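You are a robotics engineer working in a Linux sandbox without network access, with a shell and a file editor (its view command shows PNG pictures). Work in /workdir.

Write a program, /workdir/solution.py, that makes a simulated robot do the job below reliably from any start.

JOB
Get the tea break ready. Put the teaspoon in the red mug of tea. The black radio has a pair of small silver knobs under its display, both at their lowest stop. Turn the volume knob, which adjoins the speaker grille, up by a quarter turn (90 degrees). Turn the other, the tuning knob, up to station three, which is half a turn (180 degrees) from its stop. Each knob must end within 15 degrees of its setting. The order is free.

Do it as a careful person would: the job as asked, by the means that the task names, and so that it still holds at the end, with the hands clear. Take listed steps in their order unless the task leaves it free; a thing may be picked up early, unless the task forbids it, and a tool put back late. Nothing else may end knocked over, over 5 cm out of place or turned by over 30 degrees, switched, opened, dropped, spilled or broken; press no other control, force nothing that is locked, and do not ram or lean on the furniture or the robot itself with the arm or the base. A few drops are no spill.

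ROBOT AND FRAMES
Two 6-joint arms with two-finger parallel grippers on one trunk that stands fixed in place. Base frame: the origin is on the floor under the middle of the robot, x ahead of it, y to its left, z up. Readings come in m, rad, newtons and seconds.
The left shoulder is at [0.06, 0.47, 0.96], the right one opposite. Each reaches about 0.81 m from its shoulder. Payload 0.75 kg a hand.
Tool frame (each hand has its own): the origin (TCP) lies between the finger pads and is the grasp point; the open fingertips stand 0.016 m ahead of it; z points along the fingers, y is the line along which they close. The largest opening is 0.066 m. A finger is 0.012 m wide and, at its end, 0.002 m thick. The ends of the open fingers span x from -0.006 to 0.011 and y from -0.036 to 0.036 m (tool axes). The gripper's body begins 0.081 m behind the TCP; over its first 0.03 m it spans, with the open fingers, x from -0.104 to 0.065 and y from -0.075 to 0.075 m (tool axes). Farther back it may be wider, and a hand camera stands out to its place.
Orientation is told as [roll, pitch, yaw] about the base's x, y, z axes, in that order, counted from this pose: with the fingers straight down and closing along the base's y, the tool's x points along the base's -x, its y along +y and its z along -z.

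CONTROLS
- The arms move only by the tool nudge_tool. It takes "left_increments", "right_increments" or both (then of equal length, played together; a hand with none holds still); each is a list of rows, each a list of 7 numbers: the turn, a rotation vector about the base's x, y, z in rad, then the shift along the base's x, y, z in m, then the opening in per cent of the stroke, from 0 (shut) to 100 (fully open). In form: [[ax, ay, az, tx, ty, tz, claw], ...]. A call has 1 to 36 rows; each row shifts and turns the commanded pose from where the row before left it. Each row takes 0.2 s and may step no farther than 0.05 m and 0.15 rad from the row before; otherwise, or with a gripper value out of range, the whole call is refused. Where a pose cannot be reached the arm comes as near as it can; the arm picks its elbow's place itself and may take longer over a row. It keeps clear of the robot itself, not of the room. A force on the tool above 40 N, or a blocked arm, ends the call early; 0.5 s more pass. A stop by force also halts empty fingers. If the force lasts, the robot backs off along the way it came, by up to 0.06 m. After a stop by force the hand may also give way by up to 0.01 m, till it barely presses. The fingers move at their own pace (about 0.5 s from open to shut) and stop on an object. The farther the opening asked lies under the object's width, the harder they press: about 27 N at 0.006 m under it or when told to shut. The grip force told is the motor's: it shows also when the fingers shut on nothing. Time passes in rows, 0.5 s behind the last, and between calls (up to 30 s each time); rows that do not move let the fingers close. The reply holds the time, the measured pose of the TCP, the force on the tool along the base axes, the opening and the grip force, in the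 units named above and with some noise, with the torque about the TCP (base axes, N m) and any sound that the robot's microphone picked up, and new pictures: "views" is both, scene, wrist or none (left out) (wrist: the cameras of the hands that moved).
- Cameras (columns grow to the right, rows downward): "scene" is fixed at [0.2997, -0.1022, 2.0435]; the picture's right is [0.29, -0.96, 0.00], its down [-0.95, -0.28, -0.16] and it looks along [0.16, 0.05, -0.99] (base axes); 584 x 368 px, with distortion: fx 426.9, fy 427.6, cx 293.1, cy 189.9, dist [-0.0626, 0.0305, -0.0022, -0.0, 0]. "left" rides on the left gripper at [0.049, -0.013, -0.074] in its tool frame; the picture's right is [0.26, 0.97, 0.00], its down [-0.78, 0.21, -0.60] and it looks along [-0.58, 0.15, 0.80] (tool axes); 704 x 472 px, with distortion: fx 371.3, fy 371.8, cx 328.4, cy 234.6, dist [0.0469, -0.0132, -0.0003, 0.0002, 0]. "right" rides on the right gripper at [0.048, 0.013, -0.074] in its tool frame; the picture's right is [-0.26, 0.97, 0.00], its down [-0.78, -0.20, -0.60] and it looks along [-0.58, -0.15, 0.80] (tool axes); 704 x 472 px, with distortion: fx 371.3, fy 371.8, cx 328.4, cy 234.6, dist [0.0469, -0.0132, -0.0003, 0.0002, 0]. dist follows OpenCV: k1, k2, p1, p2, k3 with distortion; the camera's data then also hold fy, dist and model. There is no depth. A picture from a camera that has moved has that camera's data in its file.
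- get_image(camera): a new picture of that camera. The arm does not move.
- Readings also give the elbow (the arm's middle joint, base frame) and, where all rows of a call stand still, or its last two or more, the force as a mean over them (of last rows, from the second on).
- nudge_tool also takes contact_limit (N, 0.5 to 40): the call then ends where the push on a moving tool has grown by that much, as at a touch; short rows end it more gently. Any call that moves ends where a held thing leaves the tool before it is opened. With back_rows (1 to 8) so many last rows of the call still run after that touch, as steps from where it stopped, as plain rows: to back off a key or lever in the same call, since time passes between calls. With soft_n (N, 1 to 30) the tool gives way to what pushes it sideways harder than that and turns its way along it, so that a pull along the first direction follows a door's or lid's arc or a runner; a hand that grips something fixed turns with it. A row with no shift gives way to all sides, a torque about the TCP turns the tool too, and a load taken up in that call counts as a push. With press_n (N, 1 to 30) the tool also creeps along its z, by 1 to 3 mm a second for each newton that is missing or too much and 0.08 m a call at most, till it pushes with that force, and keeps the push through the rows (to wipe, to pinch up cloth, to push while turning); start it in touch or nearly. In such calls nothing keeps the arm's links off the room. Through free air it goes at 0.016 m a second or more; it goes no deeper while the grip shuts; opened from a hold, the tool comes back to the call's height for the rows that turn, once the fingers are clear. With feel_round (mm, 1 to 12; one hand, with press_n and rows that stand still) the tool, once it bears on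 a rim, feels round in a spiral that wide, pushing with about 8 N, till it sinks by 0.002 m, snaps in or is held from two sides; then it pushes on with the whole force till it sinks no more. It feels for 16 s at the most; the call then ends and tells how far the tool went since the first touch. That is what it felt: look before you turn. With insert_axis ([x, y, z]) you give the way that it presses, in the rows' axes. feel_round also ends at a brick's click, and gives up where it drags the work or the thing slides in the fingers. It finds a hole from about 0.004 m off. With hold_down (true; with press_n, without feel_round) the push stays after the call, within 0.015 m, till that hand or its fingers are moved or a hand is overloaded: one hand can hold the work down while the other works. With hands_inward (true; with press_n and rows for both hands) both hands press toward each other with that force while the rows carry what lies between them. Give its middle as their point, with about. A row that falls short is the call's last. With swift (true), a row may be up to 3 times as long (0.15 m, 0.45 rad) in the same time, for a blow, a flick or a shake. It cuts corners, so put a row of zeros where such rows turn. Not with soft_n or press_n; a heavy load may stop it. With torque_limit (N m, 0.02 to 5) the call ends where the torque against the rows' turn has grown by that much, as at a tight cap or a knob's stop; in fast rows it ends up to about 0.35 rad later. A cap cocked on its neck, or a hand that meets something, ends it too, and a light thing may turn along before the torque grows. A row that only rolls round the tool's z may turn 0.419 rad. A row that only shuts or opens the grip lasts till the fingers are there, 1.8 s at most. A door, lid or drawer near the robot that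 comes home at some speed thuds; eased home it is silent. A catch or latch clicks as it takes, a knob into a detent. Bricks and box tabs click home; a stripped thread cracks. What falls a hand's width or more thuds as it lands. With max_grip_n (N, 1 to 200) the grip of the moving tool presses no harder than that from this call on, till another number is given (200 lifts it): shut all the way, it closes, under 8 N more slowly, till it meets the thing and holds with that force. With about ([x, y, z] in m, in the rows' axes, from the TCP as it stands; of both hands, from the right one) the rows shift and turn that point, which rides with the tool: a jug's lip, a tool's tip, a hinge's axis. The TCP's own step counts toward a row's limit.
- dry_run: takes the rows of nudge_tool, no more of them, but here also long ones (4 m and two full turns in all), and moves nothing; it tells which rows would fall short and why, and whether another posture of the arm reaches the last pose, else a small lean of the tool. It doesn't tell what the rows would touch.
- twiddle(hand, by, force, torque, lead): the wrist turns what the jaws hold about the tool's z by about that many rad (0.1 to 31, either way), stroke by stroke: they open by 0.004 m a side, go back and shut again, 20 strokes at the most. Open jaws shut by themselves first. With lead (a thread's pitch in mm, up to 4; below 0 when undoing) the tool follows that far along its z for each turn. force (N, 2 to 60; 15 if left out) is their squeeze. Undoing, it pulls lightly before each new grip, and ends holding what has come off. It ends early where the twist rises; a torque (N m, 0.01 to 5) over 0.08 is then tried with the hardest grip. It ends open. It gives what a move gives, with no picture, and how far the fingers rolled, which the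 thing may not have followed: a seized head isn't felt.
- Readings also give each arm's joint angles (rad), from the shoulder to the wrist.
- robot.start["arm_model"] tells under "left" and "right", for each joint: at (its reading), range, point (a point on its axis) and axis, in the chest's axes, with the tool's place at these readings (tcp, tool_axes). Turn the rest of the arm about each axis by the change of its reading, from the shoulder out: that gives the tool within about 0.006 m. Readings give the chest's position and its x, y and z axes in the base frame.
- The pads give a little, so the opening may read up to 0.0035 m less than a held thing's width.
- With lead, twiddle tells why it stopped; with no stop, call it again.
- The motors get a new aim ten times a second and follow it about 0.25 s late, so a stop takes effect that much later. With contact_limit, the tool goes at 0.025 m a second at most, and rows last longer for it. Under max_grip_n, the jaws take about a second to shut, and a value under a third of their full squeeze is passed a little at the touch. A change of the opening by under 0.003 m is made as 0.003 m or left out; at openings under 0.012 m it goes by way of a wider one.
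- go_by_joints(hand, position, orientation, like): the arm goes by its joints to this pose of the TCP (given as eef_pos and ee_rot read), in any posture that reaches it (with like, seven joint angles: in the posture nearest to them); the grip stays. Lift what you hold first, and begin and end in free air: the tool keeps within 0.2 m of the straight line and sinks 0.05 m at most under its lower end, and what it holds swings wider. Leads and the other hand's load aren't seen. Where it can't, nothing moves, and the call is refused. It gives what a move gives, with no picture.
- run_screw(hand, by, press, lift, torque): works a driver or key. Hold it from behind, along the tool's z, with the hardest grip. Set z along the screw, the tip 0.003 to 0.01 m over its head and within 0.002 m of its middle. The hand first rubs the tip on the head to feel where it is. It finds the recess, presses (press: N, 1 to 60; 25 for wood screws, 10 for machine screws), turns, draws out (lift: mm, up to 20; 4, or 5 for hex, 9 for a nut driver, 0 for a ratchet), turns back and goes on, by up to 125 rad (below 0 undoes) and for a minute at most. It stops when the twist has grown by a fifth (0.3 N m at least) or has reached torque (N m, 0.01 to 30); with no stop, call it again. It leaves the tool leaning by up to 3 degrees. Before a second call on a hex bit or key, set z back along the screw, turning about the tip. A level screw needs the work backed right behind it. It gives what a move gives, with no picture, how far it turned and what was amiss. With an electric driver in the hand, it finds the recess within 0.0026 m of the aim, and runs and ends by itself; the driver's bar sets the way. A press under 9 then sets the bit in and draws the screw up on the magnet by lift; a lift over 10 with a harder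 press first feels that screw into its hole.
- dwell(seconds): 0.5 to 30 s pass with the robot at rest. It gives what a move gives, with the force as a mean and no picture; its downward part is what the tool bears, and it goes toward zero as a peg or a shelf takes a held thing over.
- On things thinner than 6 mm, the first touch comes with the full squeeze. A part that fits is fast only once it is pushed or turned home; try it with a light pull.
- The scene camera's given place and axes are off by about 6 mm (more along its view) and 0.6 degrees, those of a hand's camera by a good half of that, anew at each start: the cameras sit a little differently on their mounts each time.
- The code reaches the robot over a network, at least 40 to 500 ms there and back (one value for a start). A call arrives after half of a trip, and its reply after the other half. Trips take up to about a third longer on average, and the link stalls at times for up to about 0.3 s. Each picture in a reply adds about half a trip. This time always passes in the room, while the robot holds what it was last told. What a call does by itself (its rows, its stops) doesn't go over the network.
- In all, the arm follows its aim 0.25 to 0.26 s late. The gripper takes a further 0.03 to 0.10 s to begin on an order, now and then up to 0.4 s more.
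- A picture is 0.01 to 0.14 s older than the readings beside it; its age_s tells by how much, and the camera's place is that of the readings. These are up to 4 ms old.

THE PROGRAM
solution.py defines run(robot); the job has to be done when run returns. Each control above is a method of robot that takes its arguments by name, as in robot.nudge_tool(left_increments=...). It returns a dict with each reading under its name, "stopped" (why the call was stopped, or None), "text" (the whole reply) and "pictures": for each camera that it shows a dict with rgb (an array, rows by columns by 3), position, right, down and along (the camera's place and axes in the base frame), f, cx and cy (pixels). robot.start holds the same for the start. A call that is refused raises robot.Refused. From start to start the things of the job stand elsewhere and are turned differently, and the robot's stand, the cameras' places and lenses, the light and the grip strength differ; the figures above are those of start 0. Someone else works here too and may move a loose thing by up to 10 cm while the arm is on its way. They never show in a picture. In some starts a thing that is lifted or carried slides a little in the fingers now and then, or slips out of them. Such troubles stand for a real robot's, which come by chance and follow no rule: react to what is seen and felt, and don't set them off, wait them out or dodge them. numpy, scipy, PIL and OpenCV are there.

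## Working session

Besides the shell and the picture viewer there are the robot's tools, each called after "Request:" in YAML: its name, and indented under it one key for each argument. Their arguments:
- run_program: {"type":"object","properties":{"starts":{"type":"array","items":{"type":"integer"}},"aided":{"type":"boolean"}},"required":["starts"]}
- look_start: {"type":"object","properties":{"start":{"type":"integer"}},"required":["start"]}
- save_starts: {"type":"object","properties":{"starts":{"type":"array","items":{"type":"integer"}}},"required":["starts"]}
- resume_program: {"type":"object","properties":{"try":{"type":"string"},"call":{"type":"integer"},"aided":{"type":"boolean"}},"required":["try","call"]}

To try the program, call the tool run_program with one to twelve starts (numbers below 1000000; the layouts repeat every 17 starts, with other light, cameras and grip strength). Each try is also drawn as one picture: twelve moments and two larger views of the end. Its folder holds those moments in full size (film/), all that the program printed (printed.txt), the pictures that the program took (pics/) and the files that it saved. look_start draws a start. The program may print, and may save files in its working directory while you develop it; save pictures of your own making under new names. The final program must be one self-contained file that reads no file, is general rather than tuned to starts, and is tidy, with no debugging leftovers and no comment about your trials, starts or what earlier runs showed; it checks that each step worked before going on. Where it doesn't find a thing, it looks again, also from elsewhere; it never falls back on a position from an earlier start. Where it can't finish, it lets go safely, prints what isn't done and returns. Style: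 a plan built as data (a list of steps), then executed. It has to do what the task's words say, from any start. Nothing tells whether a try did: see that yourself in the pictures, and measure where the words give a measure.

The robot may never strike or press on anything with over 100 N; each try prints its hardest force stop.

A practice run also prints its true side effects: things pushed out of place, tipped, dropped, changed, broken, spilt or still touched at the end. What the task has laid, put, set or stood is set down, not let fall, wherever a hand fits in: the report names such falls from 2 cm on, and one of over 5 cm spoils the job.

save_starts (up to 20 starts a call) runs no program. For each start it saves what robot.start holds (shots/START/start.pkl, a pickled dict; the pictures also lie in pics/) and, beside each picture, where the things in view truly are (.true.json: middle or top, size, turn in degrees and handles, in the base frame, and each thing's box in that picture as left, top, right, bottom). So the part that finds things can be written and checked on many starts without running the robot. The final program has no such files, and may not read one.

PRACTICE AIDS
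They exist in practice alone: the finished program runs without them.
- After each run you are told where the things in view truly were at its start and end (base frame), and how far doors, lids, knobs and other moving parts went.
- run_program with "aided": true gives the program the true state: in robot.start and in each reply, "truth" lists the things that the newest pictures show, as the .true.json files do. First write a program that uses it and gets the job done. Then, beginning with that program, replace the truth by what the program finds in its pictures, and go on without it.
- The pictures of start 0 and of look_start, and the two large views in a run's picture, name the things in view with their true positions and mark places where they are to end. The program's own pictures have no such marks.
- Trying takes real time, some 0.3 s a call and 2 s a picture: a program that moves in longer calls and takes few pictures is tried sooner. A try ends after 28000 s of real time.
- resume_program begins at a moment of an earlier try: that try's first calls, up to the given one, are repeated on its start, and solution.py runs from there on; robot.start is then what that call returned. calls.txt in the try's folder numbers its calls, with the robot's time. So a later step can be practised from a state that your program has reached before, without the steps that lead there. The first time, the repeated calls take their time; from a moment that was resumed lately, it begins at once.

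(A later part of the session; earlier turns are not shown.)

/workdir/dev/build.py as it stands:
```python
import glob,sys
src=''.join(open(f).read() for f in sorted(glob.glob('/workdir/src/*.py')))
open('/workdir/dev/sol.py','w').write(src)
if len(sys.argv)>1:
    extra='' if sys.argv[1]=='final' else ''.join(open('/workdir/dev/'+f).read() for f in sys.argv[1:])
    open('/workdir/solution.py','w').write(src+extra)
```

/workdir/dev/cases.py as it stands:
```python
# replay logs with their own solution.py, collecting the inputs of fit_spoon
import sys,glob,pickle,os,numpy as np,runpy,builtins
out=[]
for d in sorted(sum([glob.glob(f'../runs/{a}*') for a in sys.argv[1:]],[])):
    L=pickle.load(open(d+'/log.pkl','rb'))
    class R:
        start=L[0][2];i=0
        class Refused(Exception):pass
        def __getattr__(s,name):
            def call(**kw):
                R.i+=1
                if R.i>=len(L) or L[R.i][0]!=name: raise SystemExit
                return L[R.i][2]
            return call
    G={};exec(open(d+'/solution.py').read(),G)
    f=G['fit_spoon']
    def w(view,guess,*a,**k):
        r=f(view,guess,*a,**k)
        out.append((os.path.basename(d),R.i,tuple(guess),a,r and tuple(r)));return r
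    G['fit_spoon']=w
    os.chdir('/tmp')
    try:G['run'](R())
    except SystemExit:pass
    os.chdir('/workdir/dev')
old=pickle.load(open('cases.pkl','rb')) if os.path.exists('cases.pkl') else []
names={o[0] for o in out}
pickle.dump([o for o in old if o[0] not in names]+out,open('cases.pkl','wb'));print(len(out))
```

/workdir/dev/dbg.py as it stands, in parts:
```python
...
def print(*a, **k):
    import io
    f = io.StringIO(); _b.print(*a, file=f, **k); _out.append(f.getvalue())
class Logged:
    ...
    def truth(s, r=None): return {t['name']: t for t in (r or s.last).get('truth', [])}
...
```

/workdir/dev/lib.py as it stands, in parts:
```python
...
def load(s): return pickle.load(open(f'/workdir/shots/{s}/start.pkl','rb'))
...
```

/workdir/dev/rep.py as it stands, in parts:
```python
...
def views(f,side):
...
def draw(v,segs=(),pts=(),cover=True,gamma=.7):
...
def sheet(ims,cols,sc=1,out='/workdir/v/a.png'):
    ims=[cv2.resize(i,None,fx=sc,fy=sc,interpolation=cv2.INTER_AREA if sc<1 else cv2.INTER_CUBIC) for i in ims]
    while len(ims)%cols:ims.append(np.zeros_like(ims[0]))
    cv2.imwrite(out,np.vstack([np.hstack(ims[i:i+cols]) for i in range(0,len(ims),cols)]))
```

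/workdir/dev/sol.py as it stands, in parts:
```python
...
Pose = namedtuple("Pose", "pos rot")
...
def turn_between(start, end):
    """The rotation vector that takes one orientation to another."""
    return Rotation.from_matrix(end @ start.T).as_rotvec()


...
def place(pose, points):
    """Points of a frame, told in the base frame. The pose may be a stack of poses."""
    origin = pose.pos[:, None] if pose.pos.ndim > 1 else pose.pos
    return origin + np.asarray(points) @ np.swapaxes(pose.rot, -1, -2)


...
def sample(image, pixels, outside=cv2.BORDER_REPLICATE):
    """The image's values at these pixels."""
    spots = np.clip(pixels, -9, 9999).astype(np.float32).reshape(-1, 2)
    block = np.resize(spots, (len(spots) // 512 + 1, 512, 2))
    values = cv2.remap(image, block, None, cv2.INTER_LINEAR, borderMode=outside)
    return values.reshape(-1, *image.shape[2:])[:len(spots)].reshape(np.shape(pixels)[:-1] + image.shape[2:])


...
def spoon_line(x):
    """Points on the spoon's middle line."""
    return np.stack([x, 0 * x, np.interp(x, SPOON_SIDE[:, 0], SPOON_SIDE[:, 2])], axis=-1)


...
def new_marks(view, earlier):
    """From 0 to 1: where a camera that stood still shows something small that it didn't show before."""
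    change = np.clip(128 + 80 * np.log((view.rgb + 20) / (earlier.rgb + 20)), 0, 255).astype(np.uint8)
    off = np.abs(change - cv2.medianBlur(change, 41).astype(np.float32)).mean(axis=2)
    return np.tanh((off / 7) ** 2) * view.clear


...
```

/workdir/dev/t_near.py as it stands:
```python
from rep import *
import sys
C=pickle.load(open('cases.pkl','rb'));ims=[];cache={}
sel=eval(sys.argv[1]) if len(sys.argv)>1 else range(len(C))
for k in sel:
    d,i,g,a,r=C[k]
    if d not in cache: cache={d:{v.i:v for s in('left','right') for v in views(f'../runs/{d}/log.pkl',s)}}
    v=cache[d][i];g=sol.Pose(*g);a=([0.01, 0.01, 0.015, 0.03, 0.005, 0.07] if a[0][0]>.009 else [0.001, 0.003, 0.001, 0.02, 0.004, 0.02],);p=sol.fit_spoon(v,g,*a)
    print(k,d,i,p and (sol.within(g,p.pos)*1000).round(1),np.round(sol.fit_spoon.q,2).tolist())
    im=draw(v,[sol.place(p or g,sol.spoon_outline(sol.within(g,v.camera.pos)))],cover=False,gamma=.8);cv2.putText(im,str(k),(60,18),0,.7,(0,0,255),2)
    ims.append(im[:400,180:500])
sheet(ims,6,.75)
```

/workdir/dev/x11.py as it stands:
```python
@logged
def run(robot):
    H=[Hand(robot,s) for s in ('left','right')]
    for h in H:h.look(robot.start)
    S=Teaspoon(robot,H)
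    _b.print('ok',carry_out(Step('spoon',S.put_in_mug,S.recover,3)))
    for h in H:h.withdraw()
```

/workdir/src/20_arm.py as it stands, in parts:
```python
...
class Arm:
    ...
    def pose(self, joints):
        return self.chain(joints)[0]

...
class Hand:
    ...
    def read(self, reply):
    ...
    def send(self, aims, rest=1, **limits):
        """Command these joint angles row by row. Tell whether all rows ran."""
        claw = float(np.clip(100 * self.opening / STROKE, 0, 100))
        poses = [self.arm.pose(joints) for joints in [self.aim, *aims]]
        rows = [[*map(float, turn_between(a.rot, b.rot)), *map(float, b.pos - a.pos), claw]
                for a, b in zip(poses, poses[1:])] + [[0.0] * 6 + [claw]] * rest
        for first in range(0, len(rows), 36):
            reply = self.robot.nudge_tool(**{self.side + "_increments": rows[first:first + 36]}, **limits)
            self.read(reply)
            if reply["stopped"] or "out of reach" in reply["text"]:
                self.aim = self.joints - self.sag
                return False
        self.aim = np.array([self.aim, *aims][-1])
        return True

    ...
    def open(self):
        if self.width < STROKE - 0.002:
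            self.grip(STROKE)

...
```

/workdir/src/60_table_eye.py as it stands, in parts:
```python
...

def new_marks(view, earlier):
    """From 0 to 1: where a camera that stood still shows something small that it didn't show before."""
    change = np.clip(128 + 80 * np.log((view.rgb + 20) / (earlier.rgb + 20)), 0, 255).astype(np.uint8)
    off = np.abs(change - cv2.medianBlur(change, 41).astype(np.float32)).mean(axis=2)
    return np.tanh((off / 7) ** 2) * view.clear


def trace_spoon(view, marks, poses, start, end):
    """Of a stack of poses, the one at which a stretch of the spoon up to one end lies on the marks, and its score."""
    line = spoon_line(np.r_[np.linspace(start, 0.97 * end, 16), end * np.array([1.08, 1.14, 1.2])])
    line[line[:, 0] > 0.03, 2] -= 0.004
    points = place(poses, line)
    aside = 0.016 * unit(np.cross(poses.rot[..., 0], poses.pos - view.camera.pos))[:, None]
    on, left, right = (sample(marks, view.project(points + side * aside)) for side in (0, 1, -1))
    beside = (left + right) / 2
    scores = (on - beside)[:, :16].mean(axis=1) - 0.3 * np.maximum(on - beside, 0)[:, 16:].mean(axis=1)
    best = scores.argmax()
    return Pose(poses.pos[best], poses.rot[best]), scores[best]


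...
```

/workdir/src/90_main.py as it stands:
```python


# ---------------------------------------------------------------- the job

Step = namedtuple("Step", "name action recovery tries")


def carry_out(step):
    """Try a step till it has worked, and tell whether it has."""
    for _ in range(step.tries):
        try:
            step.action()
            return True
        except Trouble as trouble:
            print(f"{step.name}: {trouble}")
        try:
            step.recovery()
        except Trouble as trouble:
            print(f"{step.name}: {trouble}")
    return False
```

Request:
run_program:
  starts: [17,18,19,22,24,26]
  aided: true

```text
start 17: the program ran to its end; ended at 246 s after 130 calls; force stops 0; side effects: none; picture: runs/020_start17/film.png
truly, at the start (base frame, m): teaspoon middle [0.545, 0.14, 0.917], turned 120.0 degrees; red mug middle [0.368, 0.077, 0.958], turned 111.0 degrees; site radio volume knob middle [0.771, -0.202, 0.966], turned to 0.0 degrees (shut 0.0, open 270.0); site radio tuning knob middle [0.771, -0.249, 0.966], turned to 0.0 degrees (shut 0.0, open 270.0); blue mug middle [0.438, 0.586, 0.958], turned -130.0 degrees; lid middle [0.51, -0.15, 0.998], turned -90.0 degrees; yellow mug middle [0.456, 0.303, 0.958], turned -70.0 degrees; biscuit tin middle [0.51, -0.15, 0.952], turned -90.0 degrees; milk mug middle [0.59, 0.581, 0.965], turned -90.0 degrees; bread slice middle [0.41, -0.39, 0.917]; kettle switch middle [0.633, 0.513, 0.948], turned to 0.0 degrees (shut 0.0, open 14.0)
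truly, at the end (base frame, m): teaspoon middle [0.389, 0.073, 0.979], turned -135.0 degrees; red mug middle [0.368, 0.077, 0.958], turned 111.0 degrees; site radio volume knob middle [0.771, -0.202, 0.966], turned to 0.0 degrees (shut 0.0, open 270.0); site radio tuning knob middle [0.771, -0.249, 0.966], turned to 0.0 degrees (shut 0.0, open 270.0); bread slice middle [0.41, -0.39, 0.917]; yellow mug middle [0.456, 0.303, 0.958], turned -70.0 degrees; toaster browning dial middle [0.582, -0.53, 0.948], turned to 100.0 degrees (shut 0.0, open 250.0); toaster cancel button middle [0.585, -0.47, 0.948], slid to -0.0 (shut 0.0, open 0.002); microwave door middle [0.308, -0.934, 0.992], turned to 0.0 degrees (shut 0.0, open 100.0)
truly, parts that move: site radio volume knob turns from 0 (shut) to 270 (open) degrees: 0 at the start, 0 to 0 on the way, 0 at the end; site radio tuning knob turns from 0 (shut) to 270 (open) degrees: 0 at the start, 0 to 0 on the way, 0 at the end; kettle switch turns from 0 (shut) to 14 (open) degrees: 0 at the start, 0 to 0 on the way, 0 at the end; toaster browning dial turns from 0 (shut) to 250 (open) degrees: 100 at the start, 100 to 100 on the way, 100 at the end; fan heater heat dial turns from 0 (shut) to 120 (open) degrees: 0 at the start, 0 to 0 on the way, 0 at the end; toaster cancel button slides from 0 (shut) to 2 (open) mm: -0 at the start, -0 to -0 on the way, -0 at the end; microwave door turns from 0 (shut) to 100 (open) degrees: 0 at the start, 0 to 0 on the way, 0 at the end
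ok True
calls 131

start 18: the program ran to its end; ended at 250 s after 145 calls; force stops 0; side effects: none; picture: runs/020_start18/film.png
truly, at the start (base frame, m): teaspoon middle [0.478, 0.215, 0.917], turned 164.0 degrees; red mug middle [0.465, 0.101, 0.958], turned -153.0 degrees; site radio volume knob middle [0.721, -0.152, 0.966], turned to 0.0 degrees (shut 0.0, open 270.0); site radio tuning knob middle [0.721, -0.199, 0.966], turned to 0.0 degrees (shut 0.0, open 270.0); bread slice middle [0.36, -0.34, 0.917]; toaster browning dial middle [0.532, -0.48, 0.948], turned to 100.0 degrees (shut 0.0, open 250.0); toaster cancel button middle [0.535, -0.42, 0.948], slid to -0.0 (shut 0.0, open 0.002); lid middle [0.46, -0.1, 0.998], turned -90.0 degrees; toaster lever middle [0.641, -0.45, 1.036], slid to -0.0 (shut 0.0, open 0.076); yellow mug middle [0.406, 0.353, 0.958], turned -70.0 degrees; biscuit tin middle [0.46, -0.1, 0.952], turned -90.0 degrees; toaster middle [0.672, -0.45, 1.005], turned -90.0 degrees; microwave door middle [0.258, -0.884, 0.992], turned to 0.0 degrees (shut 0.0, open 100.0)
truly, at the end (base frame, m): teaspoon middle [0.495, 0.087, 0.983], turned 94.0 degrees; red mug middle [0.466, 0.101, 0.958], turned -153.0 degrees; site radio volume knob middle [0.721, -0.152, 0.966], turned to 0.0 degrees (shut 0.0, open 270.0); site radio tuning knob middle [0.721, -0.199, 0.966], turned to 0.0 degrees (shut 0.0, open 270.0); blue mug middle [0.388, 0.636, 0.958], turned -130.0 degrees; yellow mug middle [0.406, 0.353, 0.958], turned -70.0 degrees; bread slice middle [0.36, -0.34, 0.917]; toaster browning dial middle [0.532, -0.48, 0.948], turned to 100.0 degrees (shut 0.0, open 250.0); toaster cancel button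 middle [0.535, -0.42, 0.948], slid to -0.0 (shut 0.0, open 0.002); milk mug middle [0.54, 0.631, 0.965], turned -90.0 degrees; microwave door middle [0.258, -0.884, 0.992], turned to 0.0 degrees (shut 0.0, open 100.0); kettle switch middle [0.583, 0.563, 0.948], turned to 0.0 degrees (shut 0.0, open 14.0); toaster lever middle [0.641, -0.45, 1.036], slid to -0.0 (shut 0.0, open 0.076)
truly, parts that move: site radio volume knob turns from 0 (shut) to 270 (open) degrees: 0 at the start, 0 to 0 on the way, 0 at the end; site radio tuning knob turns from 0 (shut) to 270 (open) degrees: 0 at the start, 0 to 0 on the way, 0 at the end; toaster browning dial turns from 0 (shut) to 250 (open) degrees: 100 at the start, 100 to 100 on the way, 100 at the end; toaster cancel button slides from 0 (shut) to 2 (open) mm: -0 at the start, -0 to -0 on the way, -0 at the end; toaster lever slides from 0 (shut) to 76 (open) mm: -0 at the start, -0 to -0 on the way, -0 at the end; microwave door turns from 0 (shut) to 100 (open) degrees: 0 at the start, 0 to 0 on the way, 0 at the end; kettle switch turns from 0 (shut) to 14 (open) degrees: 0 at the start, 0 to 0 on the way, 0 at the end; kettle lid turns from 0 (shut) to 82 (open) degrees: -0 at the start, -0 to -0 on the way, -0 at the end
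ok True
calls 146

start 19: the program ran to its end; ended at 141 s after 71 calls; force stops 0; side effects: none; picture: runs/020_start19/film.png
truly, at the start (base frame, m): teaspoon middle [0.542, 0.12, 0.917], turned 38.0 degrees; red mug middle [0.376, 0.07, 0.958], turned -35.0 degrees; site radio volume knob middle [0.771, -0.202, 0.966], turned to 0.0 degrees (shut 0.0, open 270.0); site radio tuning knob middle [0.771, -0.249, 0.966], turned to 0.0 degrees (shut 0.0, open 270.0); lid middle [0.51, -0.15, 0.998], turned -90.0 degrees; blue mug middle [0.438, 0.586, 0.958], turned -130.0 degrees; yellow mug middle [0.456, 0.303, 0.958], turned -70.0 degrees; biscuit tin middle [0.51, -0.15, 0.952], turned -90.0 degrees; bread slice middle [0.41, -0.39, 0.917]; milk mug middle [0.59, 0.581, 0.965], turned -90.0 degrees; kettle switch middle [0.633, 0.513, 0.948], turned to 0.0 degrees (shut 0.0, open 14.0)
truly, at the end (base frame, m): teaspoon middle [0.537, 0.16, 0.917], turned 35.0 degrees; red mug middle [0.376, 0.07, 0.958], turned -35.0 degrees; site radio volume knob middle [0.771, -0.202, 0.966], turned to 0.0 degrees (shut 0.0, open 270.0); site radio tuning knob middle [0.771, -0.249, 0.966], turned to 0.0 degrees (shut 0.0, open 270.0); bread slice middle [0.41, -0.39, 0.917]; yellow mug middle [0.456, 0.303, 0.958], turned -70.0 degrees; milk mug middle [0.59, 0.581, 0.965], turned -90.0 degrees; toaster browning dial middle [0.582, -0.53, 0.948], turned to 100.0 degrees (shut 0.0, open 250.0); toaster cancel button middle [0.585, -0.47, 0.948], slid to -0.0 (shut 0.0, open 0.002); microwave door middle [0.308, -0.934, 0.992], turned to 0.0 degrees (shut 0.0, open 100.0)
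truly, parts that move: site radio volume knob turns from 0 (shut) to 270 (open) degrees: 0 at the start, 0 to 0 on the way, 0 at the end; site radio tuning knob turns from 0 (shut) to 270 (open) degrees: 0 at the start, 0 to 0 on the way, 0 at the end; kettle switch turns from 0 (shut) to 14 (open) degrees: 0 at the start, 0 to 0 on the way, 0 at the end; toaster browning dial turns from 0 (shut) to 250 (open) degrees: 100 at the start, 100 to 100 on the way, 100 at the end; microwave door turns from 0 (shut) to 100 (open) degrees: 0 at the start, 0 to 0 on the way, 0 at the end; fan heater heat dial turns from 0 (shut) to 120 (open) degrees: 0 at the start, 0 to 0 on the way, 0 at the end; toaster cancel button slides from 0 (shut) to 2 (open) mm: -0 at the start, -0 to -0 on the way, -0 at the end
ok False
calls 72

start 22: the program ran to its end; ended at 123 s after 88 calls; force stops 0; side effects: none; picture: runs/020_start22/film.png
truly, at the start (base frame, m): teaspoon middle [0.336, 0.096, 0.917], turned 142.0 degrees; red mug middle [0.52, 0.107, 0.958], turned 32.0 degrees; site radio volume knob middle [0.721, -0.152, 0.966], turned to 0.0 degrees (shut 0.0, open 270.0); site radio tuning knob middle [0.721, -0.199, 0.966], turned to 0.0 degrees (shut 0.0, open 270.0); yellow mug middle [0.406, 0.352, 0.958], turned -70.0 degrees; lid middle [0.46, -0.1, 0.998], turned -90.0 degrees; blue mug middle [0.388, 0.636, 0.958], turned -130.0 degrees; biscuit tin middle [0.46, -0.1, 0.952], turned -90.0 degrees; bread slice middle [0.36, -0.34, 0.917]; milk mug middle [0.54, 0.631, 0.965], turned -90.0 degrees; kettle switch middle [0.584, 0.562, 0.948], turned to 0.0 degrees (shut 0.0, open 14.0); blue dish cloth middle [0.56, 0.32, 0.913],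 its own corners [[0.5, 0.381, 0.911], [0.499, 0.376, 0.913], [0.502, 0.375, 0.914], [0.506, 0.38, 0.916]], 26% lying open; kettle lid middle [0.681, 0.614, 1.125], turned to -0.0 degrees (shut 0.0, open 82.0); kettle middle [0.68, 0.586, 1.024], turned -90.0 degrees
truly, at the end (base frame, m): teaspoon middle [0.53, 0.108, 0.985], turned -149.0 degrees; red mug middle [0.52, 0.107, 0.958], turned 32.0 degrees; site radio volume knob middle [0.721, -0.152, 0.966], turned to 0.0 degrees (shut 0.0, open 270.0); site radio tuning knob middle [0.721, -0.199, 0.966], turned to 0.0 degrees (shut 0.0, open 270.0); blue mug middle [0.388, 0.636, 0.958], turned -130.0 degrees; yellow mug middle [0.406, 0.352, 0.958], turned -70.0 degrees; bread slice middle [0.36, -0.34, 0.917]; toaster browning dial middle [0.531, -0.48, 0.948], turned to 100.0 degrees (shut 0.0, open 250.0); milk mug middle [0.54, 0.631, 0.965], turned -90.0 degrees; toaster cancel button middle [0.535, -0.42, 0.948], slid to -0.0 (shut 0.0, open 0.002); kettle switch middle [0.584, 0.562, 0.948], turned to 0.0 degrees (shut 0.0, open 14.0); microwave door middle [0.258, -0.884, 0.992], turned to 0.0 degrees (shut 0.0, open 100.0); toaster lever middle [0.641, -0.45, 1.036], slid to -0.0 (shut 0.0, open 0.076); kettle lid middle [0.681, 0.614, 1.125], turned to -0.0 degrees (shut 0.0, open 82.0); blue dish cloth middle [0.56, 0.32, 0.913], its own corners [[0.5, 0.381, 0.911], [0.499, 0.376, 0.913], [0.502, 0.375, 0.914], [0.506, 0.38, 0.916]], 26% lying open
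truly, parts that move: site radio volume knob turns from 0 (shut) to 270 (open) degrees: 0 at the start, 0 to 0 on the way, 0 at the end; site radio tuning knob turns from 0 (shut) to 270 (open) degrees: 0 at the start, 0 to 0 on the way, 0 at the end; kettle switch turns from 0 (shut) to 14 (open) degrees: 0 at the start, 0 to 0 on the way, 0 at the end; kettle lid turns from 0 (shut) to 82 (open) degrees: -0 at the start, -0 to -0 on the way, -0 at the end; toaster browning dial turns from 0 (shut) to 250 (open) degrees: 100 at the start, 100 to 100 on the way, 100 at the end; microwave door turns from 0 (shut) to 100 (open) degrees: 0 at the start, 0 to 0 on the way, 0 at the end; toaster lever slides from 0 (shut) to 76 (open) mm: -0 at the start, -0 to -0 on the way, -0 at the end; fan heater heat dial turns from 0 (shut) to 120 (open) degrees: 0 at the start, 0 to 0 on the way, 0 at the end
ok True
calls 89

start 24: the program ran to its end; ended at 147 s after 92 calls; force stops 0; side effects: none; picture: runs/020_start24/film.png
truly, at the start (base frame, m): teaspoon middle [0.287, 0.196, 0.917], turned -98.0 degrees; red mug middle [0.348, -0.01, 0.958], turned 70.0 degrees; site radio volume knob middle [0.721, -0.252, 0.966], turned to 0.0 degrees (shut 0.0, open 270.0); site radio tuning knob middle [0.721, -0.299, 0.966], turned to 0.0 degrees (shut 0.0, open 270.0); blue mug middle [0.388, 0.536, 0.958], turned -130.0 degrees; lid middle [0.46, -0.2, 0.998], turned -90.0 degrees; yellow mug middle [0.406, 0.252, 0.958], turned -70.0 degrees; biscuit tin middle [0.46, -0.2, 0.952], turned -90.0 degrees; milk mug middle [0.54, 0.531, 0.965], turned -90.0 degrees; kettle switch middle [0.584, 0.462, 0.948], turned to 0.0 degrees (shut 0.0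, open 14.0); bread slice middle [0.36, -0.44, 0.917]; kettle middle [0.68, 0.486, 1.024], turned -90.0 degrees
truly, at the end (base frame, m): teaspoon middle [0.358, -0.052, 0.984], turned 162.0 degrees; red mug middle [0.348, -0.01, 0.958], turned 70.0 degrees; site radio volume knob middle [0.721, -0.252, 0.966], turned to 0.0 degrees (shut 0.0, open 270.0); site radio tuning knob middle [0.721, -0.299, 0.966], turned to 0.0 degrees (shut 0.0, open 270.0); blue mug middle [0.388, 0.536, 0.958], turned -130.0 degrees; bread slice middle [0.36, -0.44, 0.917]; toaster cancel button middle [0.535, -0.52, 0.948], slid to -0.0 (shut 0.0, open 0.002); toaster browning dial middle [0.531, -0.58, 0.948], turned to 100.0 degrees (shut 0.0, open 250.0); milk mug middle [0.54, 0.531, 0.965], turned -90.0 degrees; yellow mug middle [0.406, 0.252, 0.958], turned -70.0 degrees; kettle switch middle [0.584, 0.462, 0.948], turned to 0.0 degrees (shut 0.0, open 14.0); toaster lever middle [0.641, -0.55, 1.036], slid to -0.0 (shut 0.0, open 0.076); lid middle [0.46, -0.2, 0.998], turned -90.0 degrees
truly, parts that move: site radio volume knob turns from 0 (shut) to 270 (open) degrees: 0 at the start, 0 to 0 on the way, 0 at the end; site radio tuning knob turns from 0 (shut) to 270 (open) degrees: 0 at the start, 0 to 0 on the way, 0 at the end; kettle switch turns from 0 (shut) to 14 (open) degrees: 0 at the start, 0 to 0 on the way, 0 at the end; toaster cancel button slides from 0 (shut) to 2 (open) mm: -0 at the start, -0 to -0 on the way, -0 at the end; toaster lever slides from 0 (shut) to 76 (open) mm: -0 at the start, -0 to -0 on the way, -0 at the end; kettle lid turns from 0 (shut) to 82 (open) degrees: -0 at the start, -0 to -0 on the way, -0 at the end; fan heater heat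 dial turns from 0 (shut) to 120 (open) degrees: 0 at the start, 0 to 0 on the way, 0 at the end; toaster browning dial turns from 0 (shut) to 250 (open) degrees: 100 at the start, 100 to 100 on the way, 100 at the end
ok True
calls 93

start 26: the program ran to its end; ended at 129 s after 80 calls; force stops 0; side effects: none; picture: runs/020_start26/film.png
truly, at the start (base frame, m): teaspoon middle [0.527, 0.178, 0.917], turned 168.0 degrees; red mug middle [0.424, 0.076, 0.958], turned -90.0 degrees; site radio volume knob middle [0.771, -0.202, 0.966], turned to 0.0 degrees (shut 0.0, open 270.0); site radio tuning knob middle [0.771, -0.249, 0.966], turned to 0.0 degrees (shut 0.0, open 270.0); blue mug middle [0.438, 0.586, 0.958], turned -130.0 degrees; yellow mug middle [0.456, 0.302, 0.958], turned -70.0 degrees; lid middle [0.51, -0.15, 0.998], turned -90.0 degrees; biscuit tin middle [0.51, -0.15, 0.952], turned -90.0 degrees; milk mug middle [0.59, 0.581, 0.965], turned -90.0 degrees; bread slice middle [0.41, -0.39, 0.917]; kettle switch middle [0.634, 0.512, 0.948], turned to 0.0 degrees (shut 0.0, open 14.0); kettle lid middle [0.731, 0.564, 1.125], turned to -0.0 degrees (shut 0.0, open 82.0)
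truly, at the end (base frame, m): teaspoon middle [0.421, 0.067, 0.983], turned 92.0 degrees; red mug middle [0.424, 0.076, 0.958], turned -90.0 degrees; site radio volume knob middle [0.771, -0.202, 0.966], turned to 0.0 degrees (shut 0.0, open 270.0); site radio tuning knob middle [0.771, -0.249, 0.966], turned to 0.0 degrees (shut 0.0, open 270.0); blue mug middle [0.438, 0.586, 0.958], turned -130.0 degrees; bread slice middle [0.41, -0.39, 0.917]; yellow mug middle [0.456, 0.302, 0.958], turned -70.0 degrees; toaster browning dial middle [0.581, -0.53, 0.948], turned to 100.0 degrees (shut 0.0, open 250.0); milk mug middle [0.59, 0.581, 0.965], turned -90.0 degrees; toaster cancel button middle [0.585, -0.47, 0.948], slid to -0.0 (shut 0.0, open 0.002); kettle switch middle [0.634, 0.512, 0.948], turned to 0.0 degrees (shut 0.0, open 14.0); microwave door middle [0.308, -0.934, 0.992], turned to 0.0 degrees (shut 0.0, open 100.0)
truly, parts that move: site radio volume knob turns from 0 (shut) to 270 (open) degrees: 0 at the start, 0 to 0 on the way, 0 at the end; site radio tuning knob turns from 0 (shut) to 270 (open) degrees: 0 at the start, 0 to 0 on the way, 0 at the end; kettle switch turns from 0 (shut) to 14 (open) degrees: 0 at the start, 0 to 0 on the way, 0 at the end; kettle lid turns from 0 (shut) to 82 (open) degrees: -0 at the start, -0 to -0 on the way, -0 at the end; toaster browning dial turns from 0 (shut) to 250 (open) degrees: 100 at the start, 100 to 100 on the way, 100 at the end; microwave door turns from 0 (shut) to 100 (open) degrees: 0 at the start, 0 to 0 on the way, 0 at the end; fan heater heat dial turns from 0 (shut) to 120 (open) degrees: 0 at the start, 0 to 0 on the way, 0 at the end; toaster cancel button slides from 0 (shut) to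 2 (open) mm: -0 at the start, -0 to -0 on the way, -0 at the end
ok True
calls 81
```

```bash
cd /workdir
for s in 17 18 19; do echo == $s; grep -v 'travel\|  hold' runs/020_start$s/dbg.txt | cut -c1-200 | tr -s ' ' | tr '\n' '|' | sed 's/|plan/\nplan/g; s/|spoon:/\nspoon:/g'; echo; done
```

```text
== 17
survey 0.79 [0.558 0.134 0.91 ] 120 [0.388 0.05 1.005] 43
plan left [inf, 3.39, inf, inf] lay_down [-24. 8. 180.]| seen [ 9. 12. 7.] [0.95 1. ] 8| near [ 1. 1. -1.] [0.85 0.63] 10| near [-1. -0. -1.] [0.82 0.69] 12| steps 8.3/5 5.5/6 1.9/6 -0.4/5 -1.2/14 touch [-0.6 0.3 -1.1]| truth [0.541, 0.139, 0.946] 121.0 15 [0.936, 0.957]| truth [0.541, 0.146, 0.951] -2.0 16 [0.936, 0.965]| steps 11.8/2 10.1/3 5.3/2 5.2/1 0.0/-2 -0.7/3 -1.1/2 -3.3/2 -3.7/5 -3.7/6 -3.8/8
plan left [0.94, inf, inf] bring_over_mug [ -0. -15. 180.]| seen [ 2. -2. 1.] [0.95 1. ] 47| near [-1. 1. -0.] [0.88 0.56] 49| near [-1. -0. -2.] [0.85 0.55] 51| steps 8.0/6 6.1/5 3.0/5 -0.1/6 -0.6/11 -0.8/16 touch [ 0.5 0. -0.7]| truth [0.538, 0.14, 0.946] -2.0 15 [0.934, 0.958]| mug [-11. -2. -7.] [0.98 0.83] 66| watch [-4. 10. -8.] [0.97 1. ] 69| truth [0.358, 0.039, 1.103] 65.0 80 [1.032, 1.173]| watch [ 0. 1. -0.] [0.97 1. ] 72| hanging 0.76 [-12. -20. 14.] 4
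spoon: the hand has no room at the mug| truth [0.537, 0.139, 0.947] -2.0 15 [0.935, 0.958]| steps 10.9/6 7.5/5 4.7/4 2.5/5 0.0/8 -0.1/13|survey 0.81 [0.554 0.128 0.91 ] -6 [0.388 0.05 1.005] 40
plan left [0.8, inf, inf] bring_over_mug [ -5. -25. 0.]| seen [-18. 7. 6.] [0.88 1. ] 95| near [-2. -4. -2.] [0.78 0.88] 97| near [-1. 0. -0.] [0.78 0.94] 99| steps 7.1/4 4.6/6 -0.4/5 -1.7/6 -1.9/10 -2.0/12 touch [-0.3 -0.7 -2. ]| truth [0.538, 0.141, 0.945] 1.0 19 [0.933, 0.957]| mug [11. -3. -0.] [0.89 1. ] 113| watch [-14. 23. 19.] [0.94 0.86] 116| truth [0.384, 0.043, 1.091] 118.0 80 [1.02, 1.163]| watch [-1. -1. 0.] [0.92 0.85] 119| hanging 0.66 [ 1. -3. 3.] 0| truth [0.374, 0.045, 1.096] 81.0 76 [1.025, 1.167]| watch [-0. -0. 0.] [1. 0.85] 122| hanging 0.62 [ 2. 6. 12.] -8| truth [0.41, 0.043, 1.076] 169.0 96 [1.007, 1.145]
spoon: the spoon slipped out of the fingers| watch [ 1. 1. -1.] [0.87 0.83] 128| in mug 0.65|
== 18
survey 0.87 [0.476 0.21 0.91 ] 162 [0.48 0.106 1.005] 20
plan left [2.16, 1.9, inf, inf] lay_down [ 16. -8. 180.]| seen [ 1. -0. 6.] [0.76 1. ] 8| near [-2. -6. -2.] [0.78 0.72] 10| near [-0. -0. -1.] [0.73 0.69] 12| steps 8.4/7 4.7/6 1.7/8 1.5/16 touch [-0.7 -1.3 1.6]| truth [0.478, 0.219, 0.943] 166.0 15 [0.933, 0.954]| truth [0.359, 0.119, 0.955] -85.0 20 [0.936, 0.974]| steps 11.4/6 9.0/6 5.6/6 3.1/8 1.3/7 -1.5/7 -3.9/10 -4.3/14
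plan left [0.5, inf, 5.96] bring_over_mug [ 5. -20. 180.]| seen [-2. -1. 1.] [0.8 1. ] 43| near [ 3. -5. 0.] [0.79 0.56] 45| near [1. 0. 2.] [0.89 0.55] 47| steps 8.5/7 5.5/7 1.6/6 -0.7/7 -3.1/9 -3.2/15 touch [ 1.1 -0.5 -3.1]| truth [0.36, 0.12, 0.946] -88.0 17 [0.934, 0.957]| mug [ 2. 5. -8.] [0.89 1. ] 61| watch [-1. 5. 7.] [1. 1.] 64| truth [0.485, 0.092, 1.092] 146.0 86 [1.021, 1.163]| watch [ 1. 1. -0.] [0.94 1. ] 67| hanging 0.53 [ -1. 3. -12.] 0| truth [0.502, 0.104, 1.113] -138.0 88 [1.042, 1.184]| watch [-1. -1. 0.] [1. 1.] 70| hanging 0.41 [-17. 4. -8.] -4| truth [0.491, 0.067, 1.113] 131.0 82 [1.042, 1.185]| watch [-0. 0. 0.] [1. 1.] 73| hanging 0.51 [ 12. -46. -4.] -12| truth [0.492, 0.099, 1.118] 148.0 71 [1.048, 1.188]| watch [ 0. -0. -0.] [0.99 1. ] 76| hanging 0.49 [ 41. -41. -34.] -20| truth [0.457, 0.13, 1.153] 145.0 68 [1.084, 1.222]| watch [ 0. 0. -0.] [0.97 1. ] 79| hanging 0.52 [-52. 51. 47.] 36
spoon: the spoon doesn't come to hang over the mug| truth [0.363, 0.118, 0.946] -87.0 22 [0.925, 0.967]| steps 11.3/7 8.7/8 6.1/8 3.2/7 0.0/7 -0.6/11 -1.0/13|survey 0.83 [0.366 0.112 0.91 ] -84 [0.48 0.106 1.005] 32
plan left [0.32, inf, 7.74] bring_over_mug [ -0. -30. 180.]| seen [-5. 3. 2.] [0.91 1. ] 103| near [-0. 0. -1.] [0.96 0.67] 105| near [ 0. 0. -0.] [0.96 0.6 ] 107| steps 7.2/6 4.9/6 2.0/8 2.0/12 1.9/19 touch [-0.2 0.4 1.9]| truth [0.367, 0.117, 0.947] -88.0 8 [0.937, 0.957]| mug [-2. -2. 3.] [0.92 1. ] 120| watch [-1. 5. 7.] [1. 1.] 123| truth [0.48, 0.097, 1.1] 90.0 86 [1.03, 1.171]| watch [ 1. 0. -0.] [0.99 1. ] 126| hanging 0.46 [ 1. -4. -7.] -20| truth [0.491, 0.099, 1.113] 155.0 83 [1.043, 1.184]| watch [-1. -1. 0.] [0.99 1. ] 129| hanging 0.50 [-7. 3. -3.] 8| truth [0.49, 0.093, 1.113] 115.0 86 [1.042, 1.184]| watch [0. 0. 0.] [1. 1.] 132|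 hanging 0.46 [-6. 8. -6.] 4| truth [0.489, 0.081, 1.116] 100.0 84 [1.045, 1.186]| watch [-0. 0. -0.] [1. 1.] 135| hanging 0.47 [-4. 11. -3.] 0| in [ 1. -0. 2.] [ 3.2 -0.7 5.6]| truth [0.499, 0.077, 1.015] 99.0 97 [0.945, 1.086]| watch [ 0. -0. 0.] [0.89 1. ] 143| in mug 0.74|
== 19
survey 0.79 [0.534 0.126 0.91 ] 36 [0.35 0.084 1.005] 55
plan left [2.14, 1.54, inf, inf] lay_down [ -8. -16. 0.]| seen [-3. -2. 3.] [0.92 1. ] 8| near None [0. 0.81] 10
spoon: the spoon doesn't show under the hand|survey 0.67 [0.502 0.072 0.91 ] 36 [0.35 0.084 1.005] 52
plan left [inf, 3.3, inf, inf] lay_down [-24. 16. 180.]| seen [ 3. -6. -7.] [0.8 1. ] 19| near [ 2. -3. 1.] [0.87 0.65] 21| near [ 0. -0. 0.] [0.83 0.7 ] 23| steps 10.1/7 6.2/7 4.7/10 4.7/12 4.6/17 touch [ 0.2 -0.7 4.6]| truth [0.504, 0.069, 0.949] 49.0 65 [0.929, 0.968]| truth [0.535, 0.163, 0.954] 26.0 64 [0.932, 0.975]| steps 9.7/6 4.3/6 2.6/6 -0.1/7 -0.3/4 -1.0/12 -1.2/16
plan left [1.05, 2.26, inf, inf] bring_over_mug [ -0. -15. 0.]| seen [ 23. 17. -20.] [0.75 0.86] 55| near None [0.54 0.92] 57
spoon: the spoon doesn't show under the hand|survey 0.75 [0.522 0.162 0.91 ] 36 [0.35 0.084 1.005] 55
plan left [1.34, 2.43, inf, inf] bring_over_mug [ -0. -15. 0.]| seen [-12. -1. 26.] [0.71 1. ] 66| near None [0.55 0.95] 68
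spoon: the spoon doesn't show under the hand|
```

```bash
cd /workdir/dev && python3 - <<'E'
from rep import *
V=[v for v in views('../runs/020_start19/log.pkl','left') if v.i>5]
for v in V:
    t=v.truth.get('teaspoon',{});print(v.i,t.get('centre'),t.get('yaw'),t.get('tilt'),t.get('foot_top_z'),end=' | ')
sheet([draw(v,cover=False)[:380,140:560] for v in V],5,.68)
E
```

```text
7 [0.542, 0.12, 0.917] 38.0 0 [0.91, 0.924] | 9 [0.51, 0.065, 0.917] 40.0 18 [0.906, 0.929] | 16 [0.51, 0.065, 0.917] 40.0 18 [0.906, 0.929] | 18 [0.51, 0.065, 0.917] 40.0 18 [0.906, 0.929] | 20 [0.51, 0.065, 0.917] 40.0 18 [0.906, 0.929] | 22 [0.51, 0.065, 0.917] 40.0 18 [0.906, 0.929] | 36 [0.504, 0.069, 0.949] 49.0 65 [0.929, 0.968] | 38 [0.535, 0.163, 0.954] 26.0 64 [0.932, 0.975] | 51 [0.537, 0.16, 0.917] 35.0 5 [0.909, 0.925] | 54 [0.537, 0.16, 0.917] 35.0 5 [0.909, 0.925] | 56 [0.537, 0.16, 0.917] 35.0 5 [0.909, 0.925] | 63 [0.537, 0.16, 0.917] 35.0 5 [0.909, 0.925] | 65 [0.537, 0.16, 0.917] 35.0 5 [0.909, 0.925] | 67 [0.537, 0.16, 0.917] 35.0 5 [0.909, 0.925] | 
```

View /workdir/v/a.png

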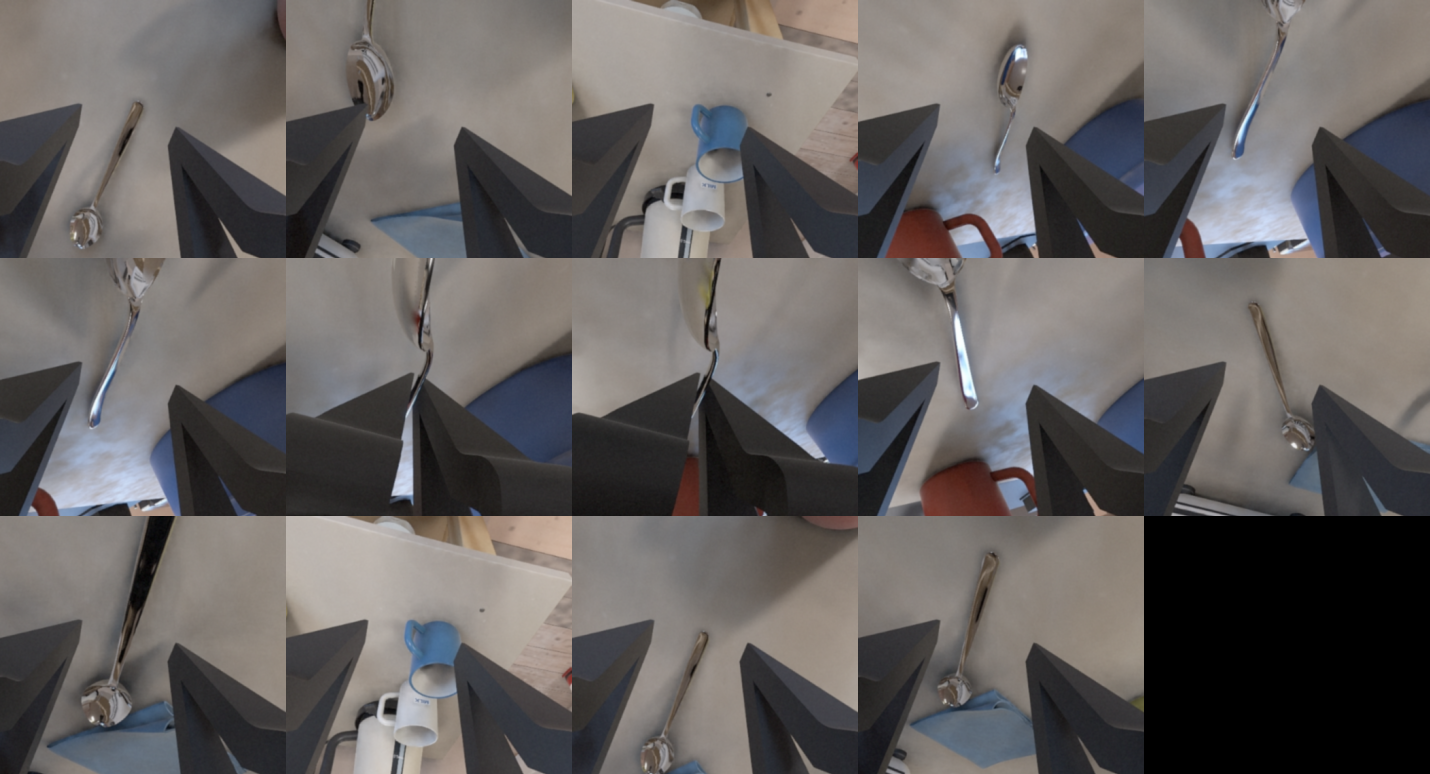

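```bash
cd /workdir/dev && grep -h '  hold' ../runs/020_start19/dbg.txt ../runs/020_start17/dbg.txt | tr -s ' ' | tr '\n' '|'; cat > t_watch.py <<'E'
from rep import *
import sys,glob
ims=[]
for a in sys.argv[1:]:
    f=glob.glob(f'../runs/{a}/log.pkl')[0];L=pickle.load(open(f,'rb'))
    notes=[(i,n) for i,(_,_,r) in enumerate(L) for n in r.get('notes',[]) if n[0]=='trace']
    V={s:{v.i:v for v in views(f,s)} for s in {n[1] for i,n in notes}}
    for i,(_,side,p) in notes:
        v=V[side][i];same=[k for k,w in V[side].items() if np.linalg.norm(w.pose.pos-v.pose.pos)<.002 and k<i]
        k=i-1
        while k>0 and not any(s in L[k][1] for s in (side+'_increments',)) :k-=1
        e=V[side][min(j for j in same if j>k)]
        m=sol.new_marks(v,e);line=sol.place(sol.Pose(*p),sol.spoon_line(np.linspace(-.07,.07,15)))
        A=draw(v,[np.stack([line,line],1)],cover=False)[20:360,230:470];B=np.repeat((m*255).astype(np.uint8)[...,None],3,2)[20:360,230:470]
        ims.append(np.vstack([A,B]))
sheet(ims,min(len(ims),7),.85)
E
python3 t_watch.py 020_start17 020_start18
```

```text
 steps 0.0/10 -0.1/16 hold 0.0019 36| hold 0.0019 38| steps -0.2/12 -0.2/14 hold 0.0052 25| hold 0.0055 27| hold 0.0062 61| hold 0.0062 70| hold 0.0062 76| hold 0.0065 109| hold 0.0065 117| hold 0.0065 120| hold 0.0013 124|
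```

View /workdir/v/a.png

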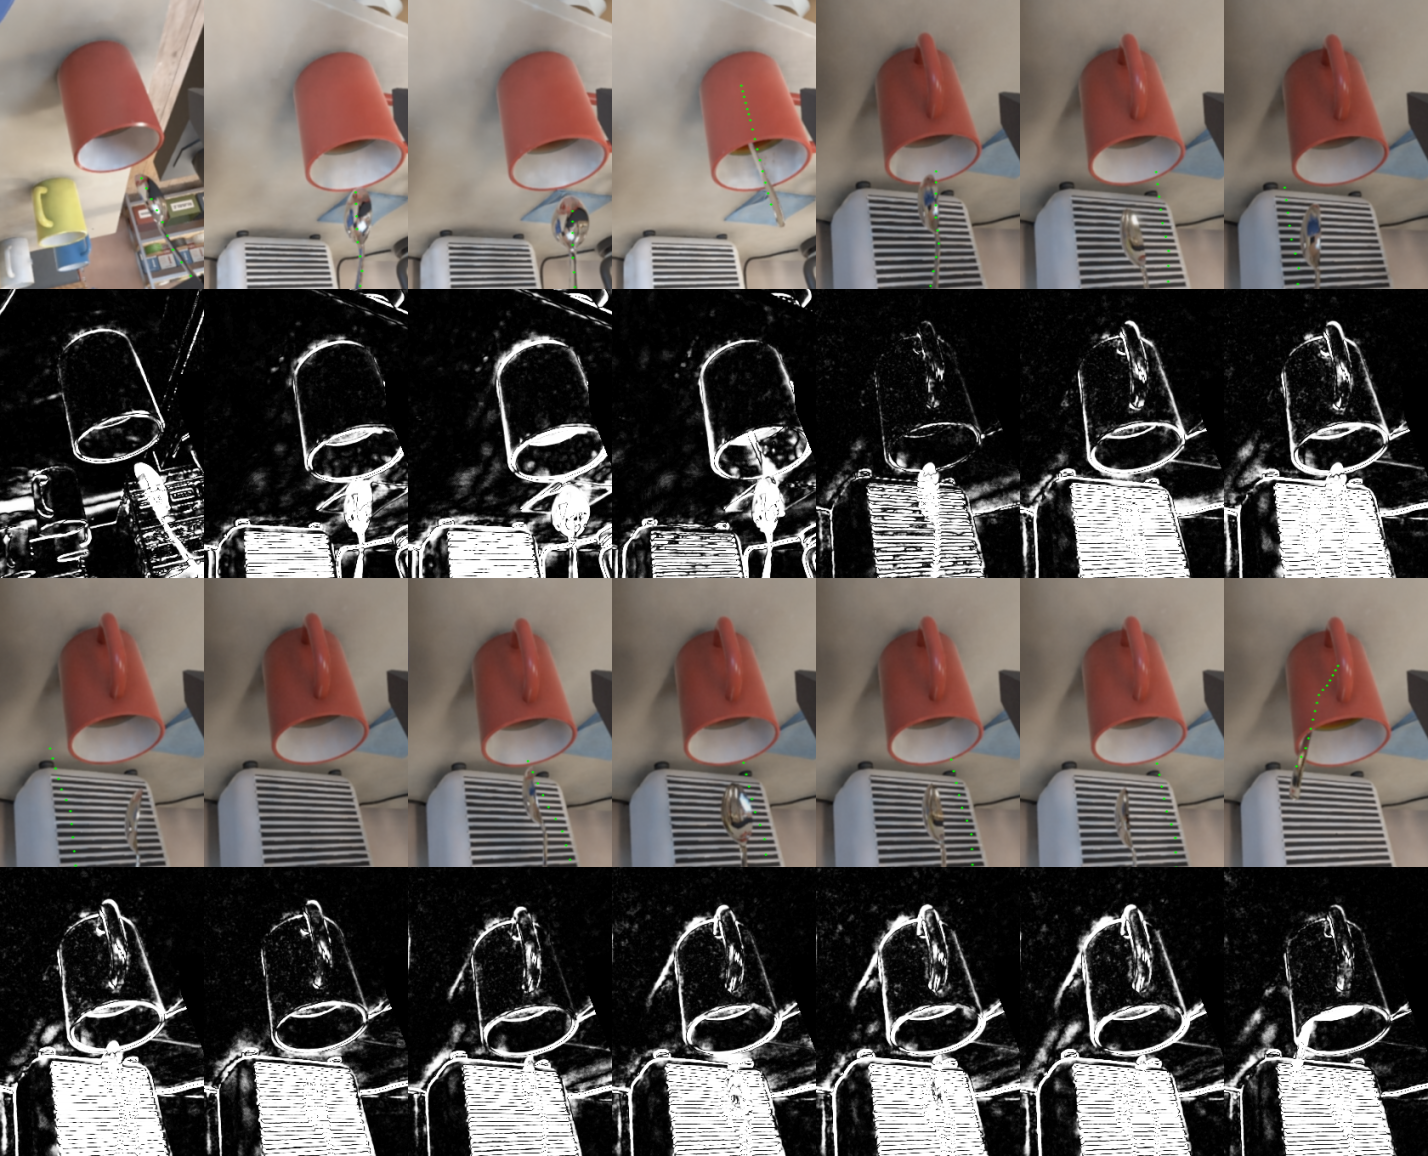

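```bash
cd /workdir/dev && python3 - <<'E'
from rep import *
np.set_printoptions(precision=2)
V=[v for v in views('../runs/020_start18/log.pkl','right') if 55<v.i<85]
for v in V: print(v.i,(v.pose.pos-V[0].pose.pos)*1000,sol.turn_between(V[0].pose.rot,v.pose.rot)/sol.DEG,(v.joints-V[0].joints)*1000)
L=pickle.load(open('../runs/020_start18/log.pkl','rb'))
print([ (i,round(1000*r['right_eef_pos'][2],1)) for i,(n,k,r) in enumerate(L) if 60<i<80 and 'right_eef_pos' in r])
print(sorted({r['left_grip_width'] for n,k,r in pickle.load(open('../runs/019_start1/log.pkl','rb'))[62:] if 'left_grip_width' in r}))
E
grep -n 'travel' ../runs/020_start18/dbg.txt | sed -n 6,14p
```

```text
63 [0. 0. 0.] [0. 0. 0.] [0. 0. 0. 0. 0. 0.]
66 [ 0.2  0.7 -0.3] [0.11 0.02 0.05] [-0.31  1.58 -1.25  1.68 -2.02 -0.59]
69 [ 0.1  1.1 -1.1] [0.11 0.02 0.17] [-0.09  1.8   1.13  2.38 -4.89 -1.86]
72 [ 0.   1.3 -1.7] [-0.04  0.04  0.11] [ 0.81  4.35 -1.67  0.8  -1.91 -0.76]
75 [-0.1  1.5 -2.1] [-0.04  0.04  0.11] [ 1.19  4.53 -0.6   0.57 -3.08 -0.15]
78 [-0.2  1.9 -2.4] [-0.04  0.04  0.11] [ 1.77  5.72 -1.53  0.29 -3.22  0.47]
[(61, 1177.3), (62, 1094.3), (64, 1094.0), (67, 1093.2), (70, 1092.6), (73, 1092.2), (76, 1091.9), (79, 1135.6)]
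[0.0]
24:   travel l [0.001 0.18  0.   ] off [-1. -0. -4.] elbow 1.19 60
26:   travel l [0.002 0.    0.   ] off [-1. -0.  2.] elbow 1.33 62
27:   travel r [0. 0. 0.] off [  3.   3. -14.] elbow 0.87 63
29:   travel l [0. 0. 0.] off [ 1. -1. -4.] elbow 1.33 65
34:   travel l [0.001 0.18  0.08 ] off [ 2.  1. -1.] elbow 1.38 68
39:   travel l [0.001 0.08  0.18 ] off [-1.  0.  0.] elbow 1.07 71
44:   travel l [0.   0.08 0.  ] off [-0.  1. -0.] elbow 1.06 74
49:   travel l [0.001 0.08  0.   ] off [ 0. -1. -1.] elbow 1.01 77
55:   travel l [0.001 0.    0.08 ] off [ 1. -1.  2.] elbow 1.80 83
```

```bash
cd /workdir && python3 - <<'E'
p='src/60_table_eye.py';s=open(p).read()
a=s.index('def new_marks');b=s.index('def trace_spoon')
s=s[:a]+'''def new_marks(view, earlier):
    """From 0 to 1: where a camera that has hardly moved shows something small that it didn't show before."""
    flow = cv2.calcOpticalFlowFarneback(view.grey, earlier.grey, None, 0.5, 2, 45, 3, 5, 1.1, 0)
    rows, columns = np.indices(view.grey.shape)
    now, before = np.log(view.rgb + 20), np.log(sample(earlier.rgb, np.dstack([columns, rows]) + np.clip(flow, -5, 5)) + 20)
    light = (cv2.medianBlur(np.clip(128 + 80 * (now - before), 0, 255).astype(np.uint8), 41) - 128.0) / 80
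    leeway = 0.3 * cv2.morphologyEx(before, cv2.MORPH_GRADIENT, np.ones((3, 3)))
    off = np.maximum(np.abs(now - before - light) - leeway, 0).mean(axis=2)
    return (np.tanh((off / 0.06) ** 2) * view.clear).astype(np.float32)


'''+s[b:]
open(p,'w').write(s)
E
cd dev && python3 build.py && python3 - <<'E'
s=open('t_watch.py').read()
s=s.replace("""        v=V[side][i];same=[k for k,w in V[side].items() if np.linalg.norm(w.pose.pos-v.pose.pos)<.002 and k<i]
""","""        v=V[side][i];same=[k for k in V[side] if k<i]
""")
open('t_watch.py','w').write(s)
E
python3 t_watch.py 020_start17 020_start18
```

```text
(no output)
```

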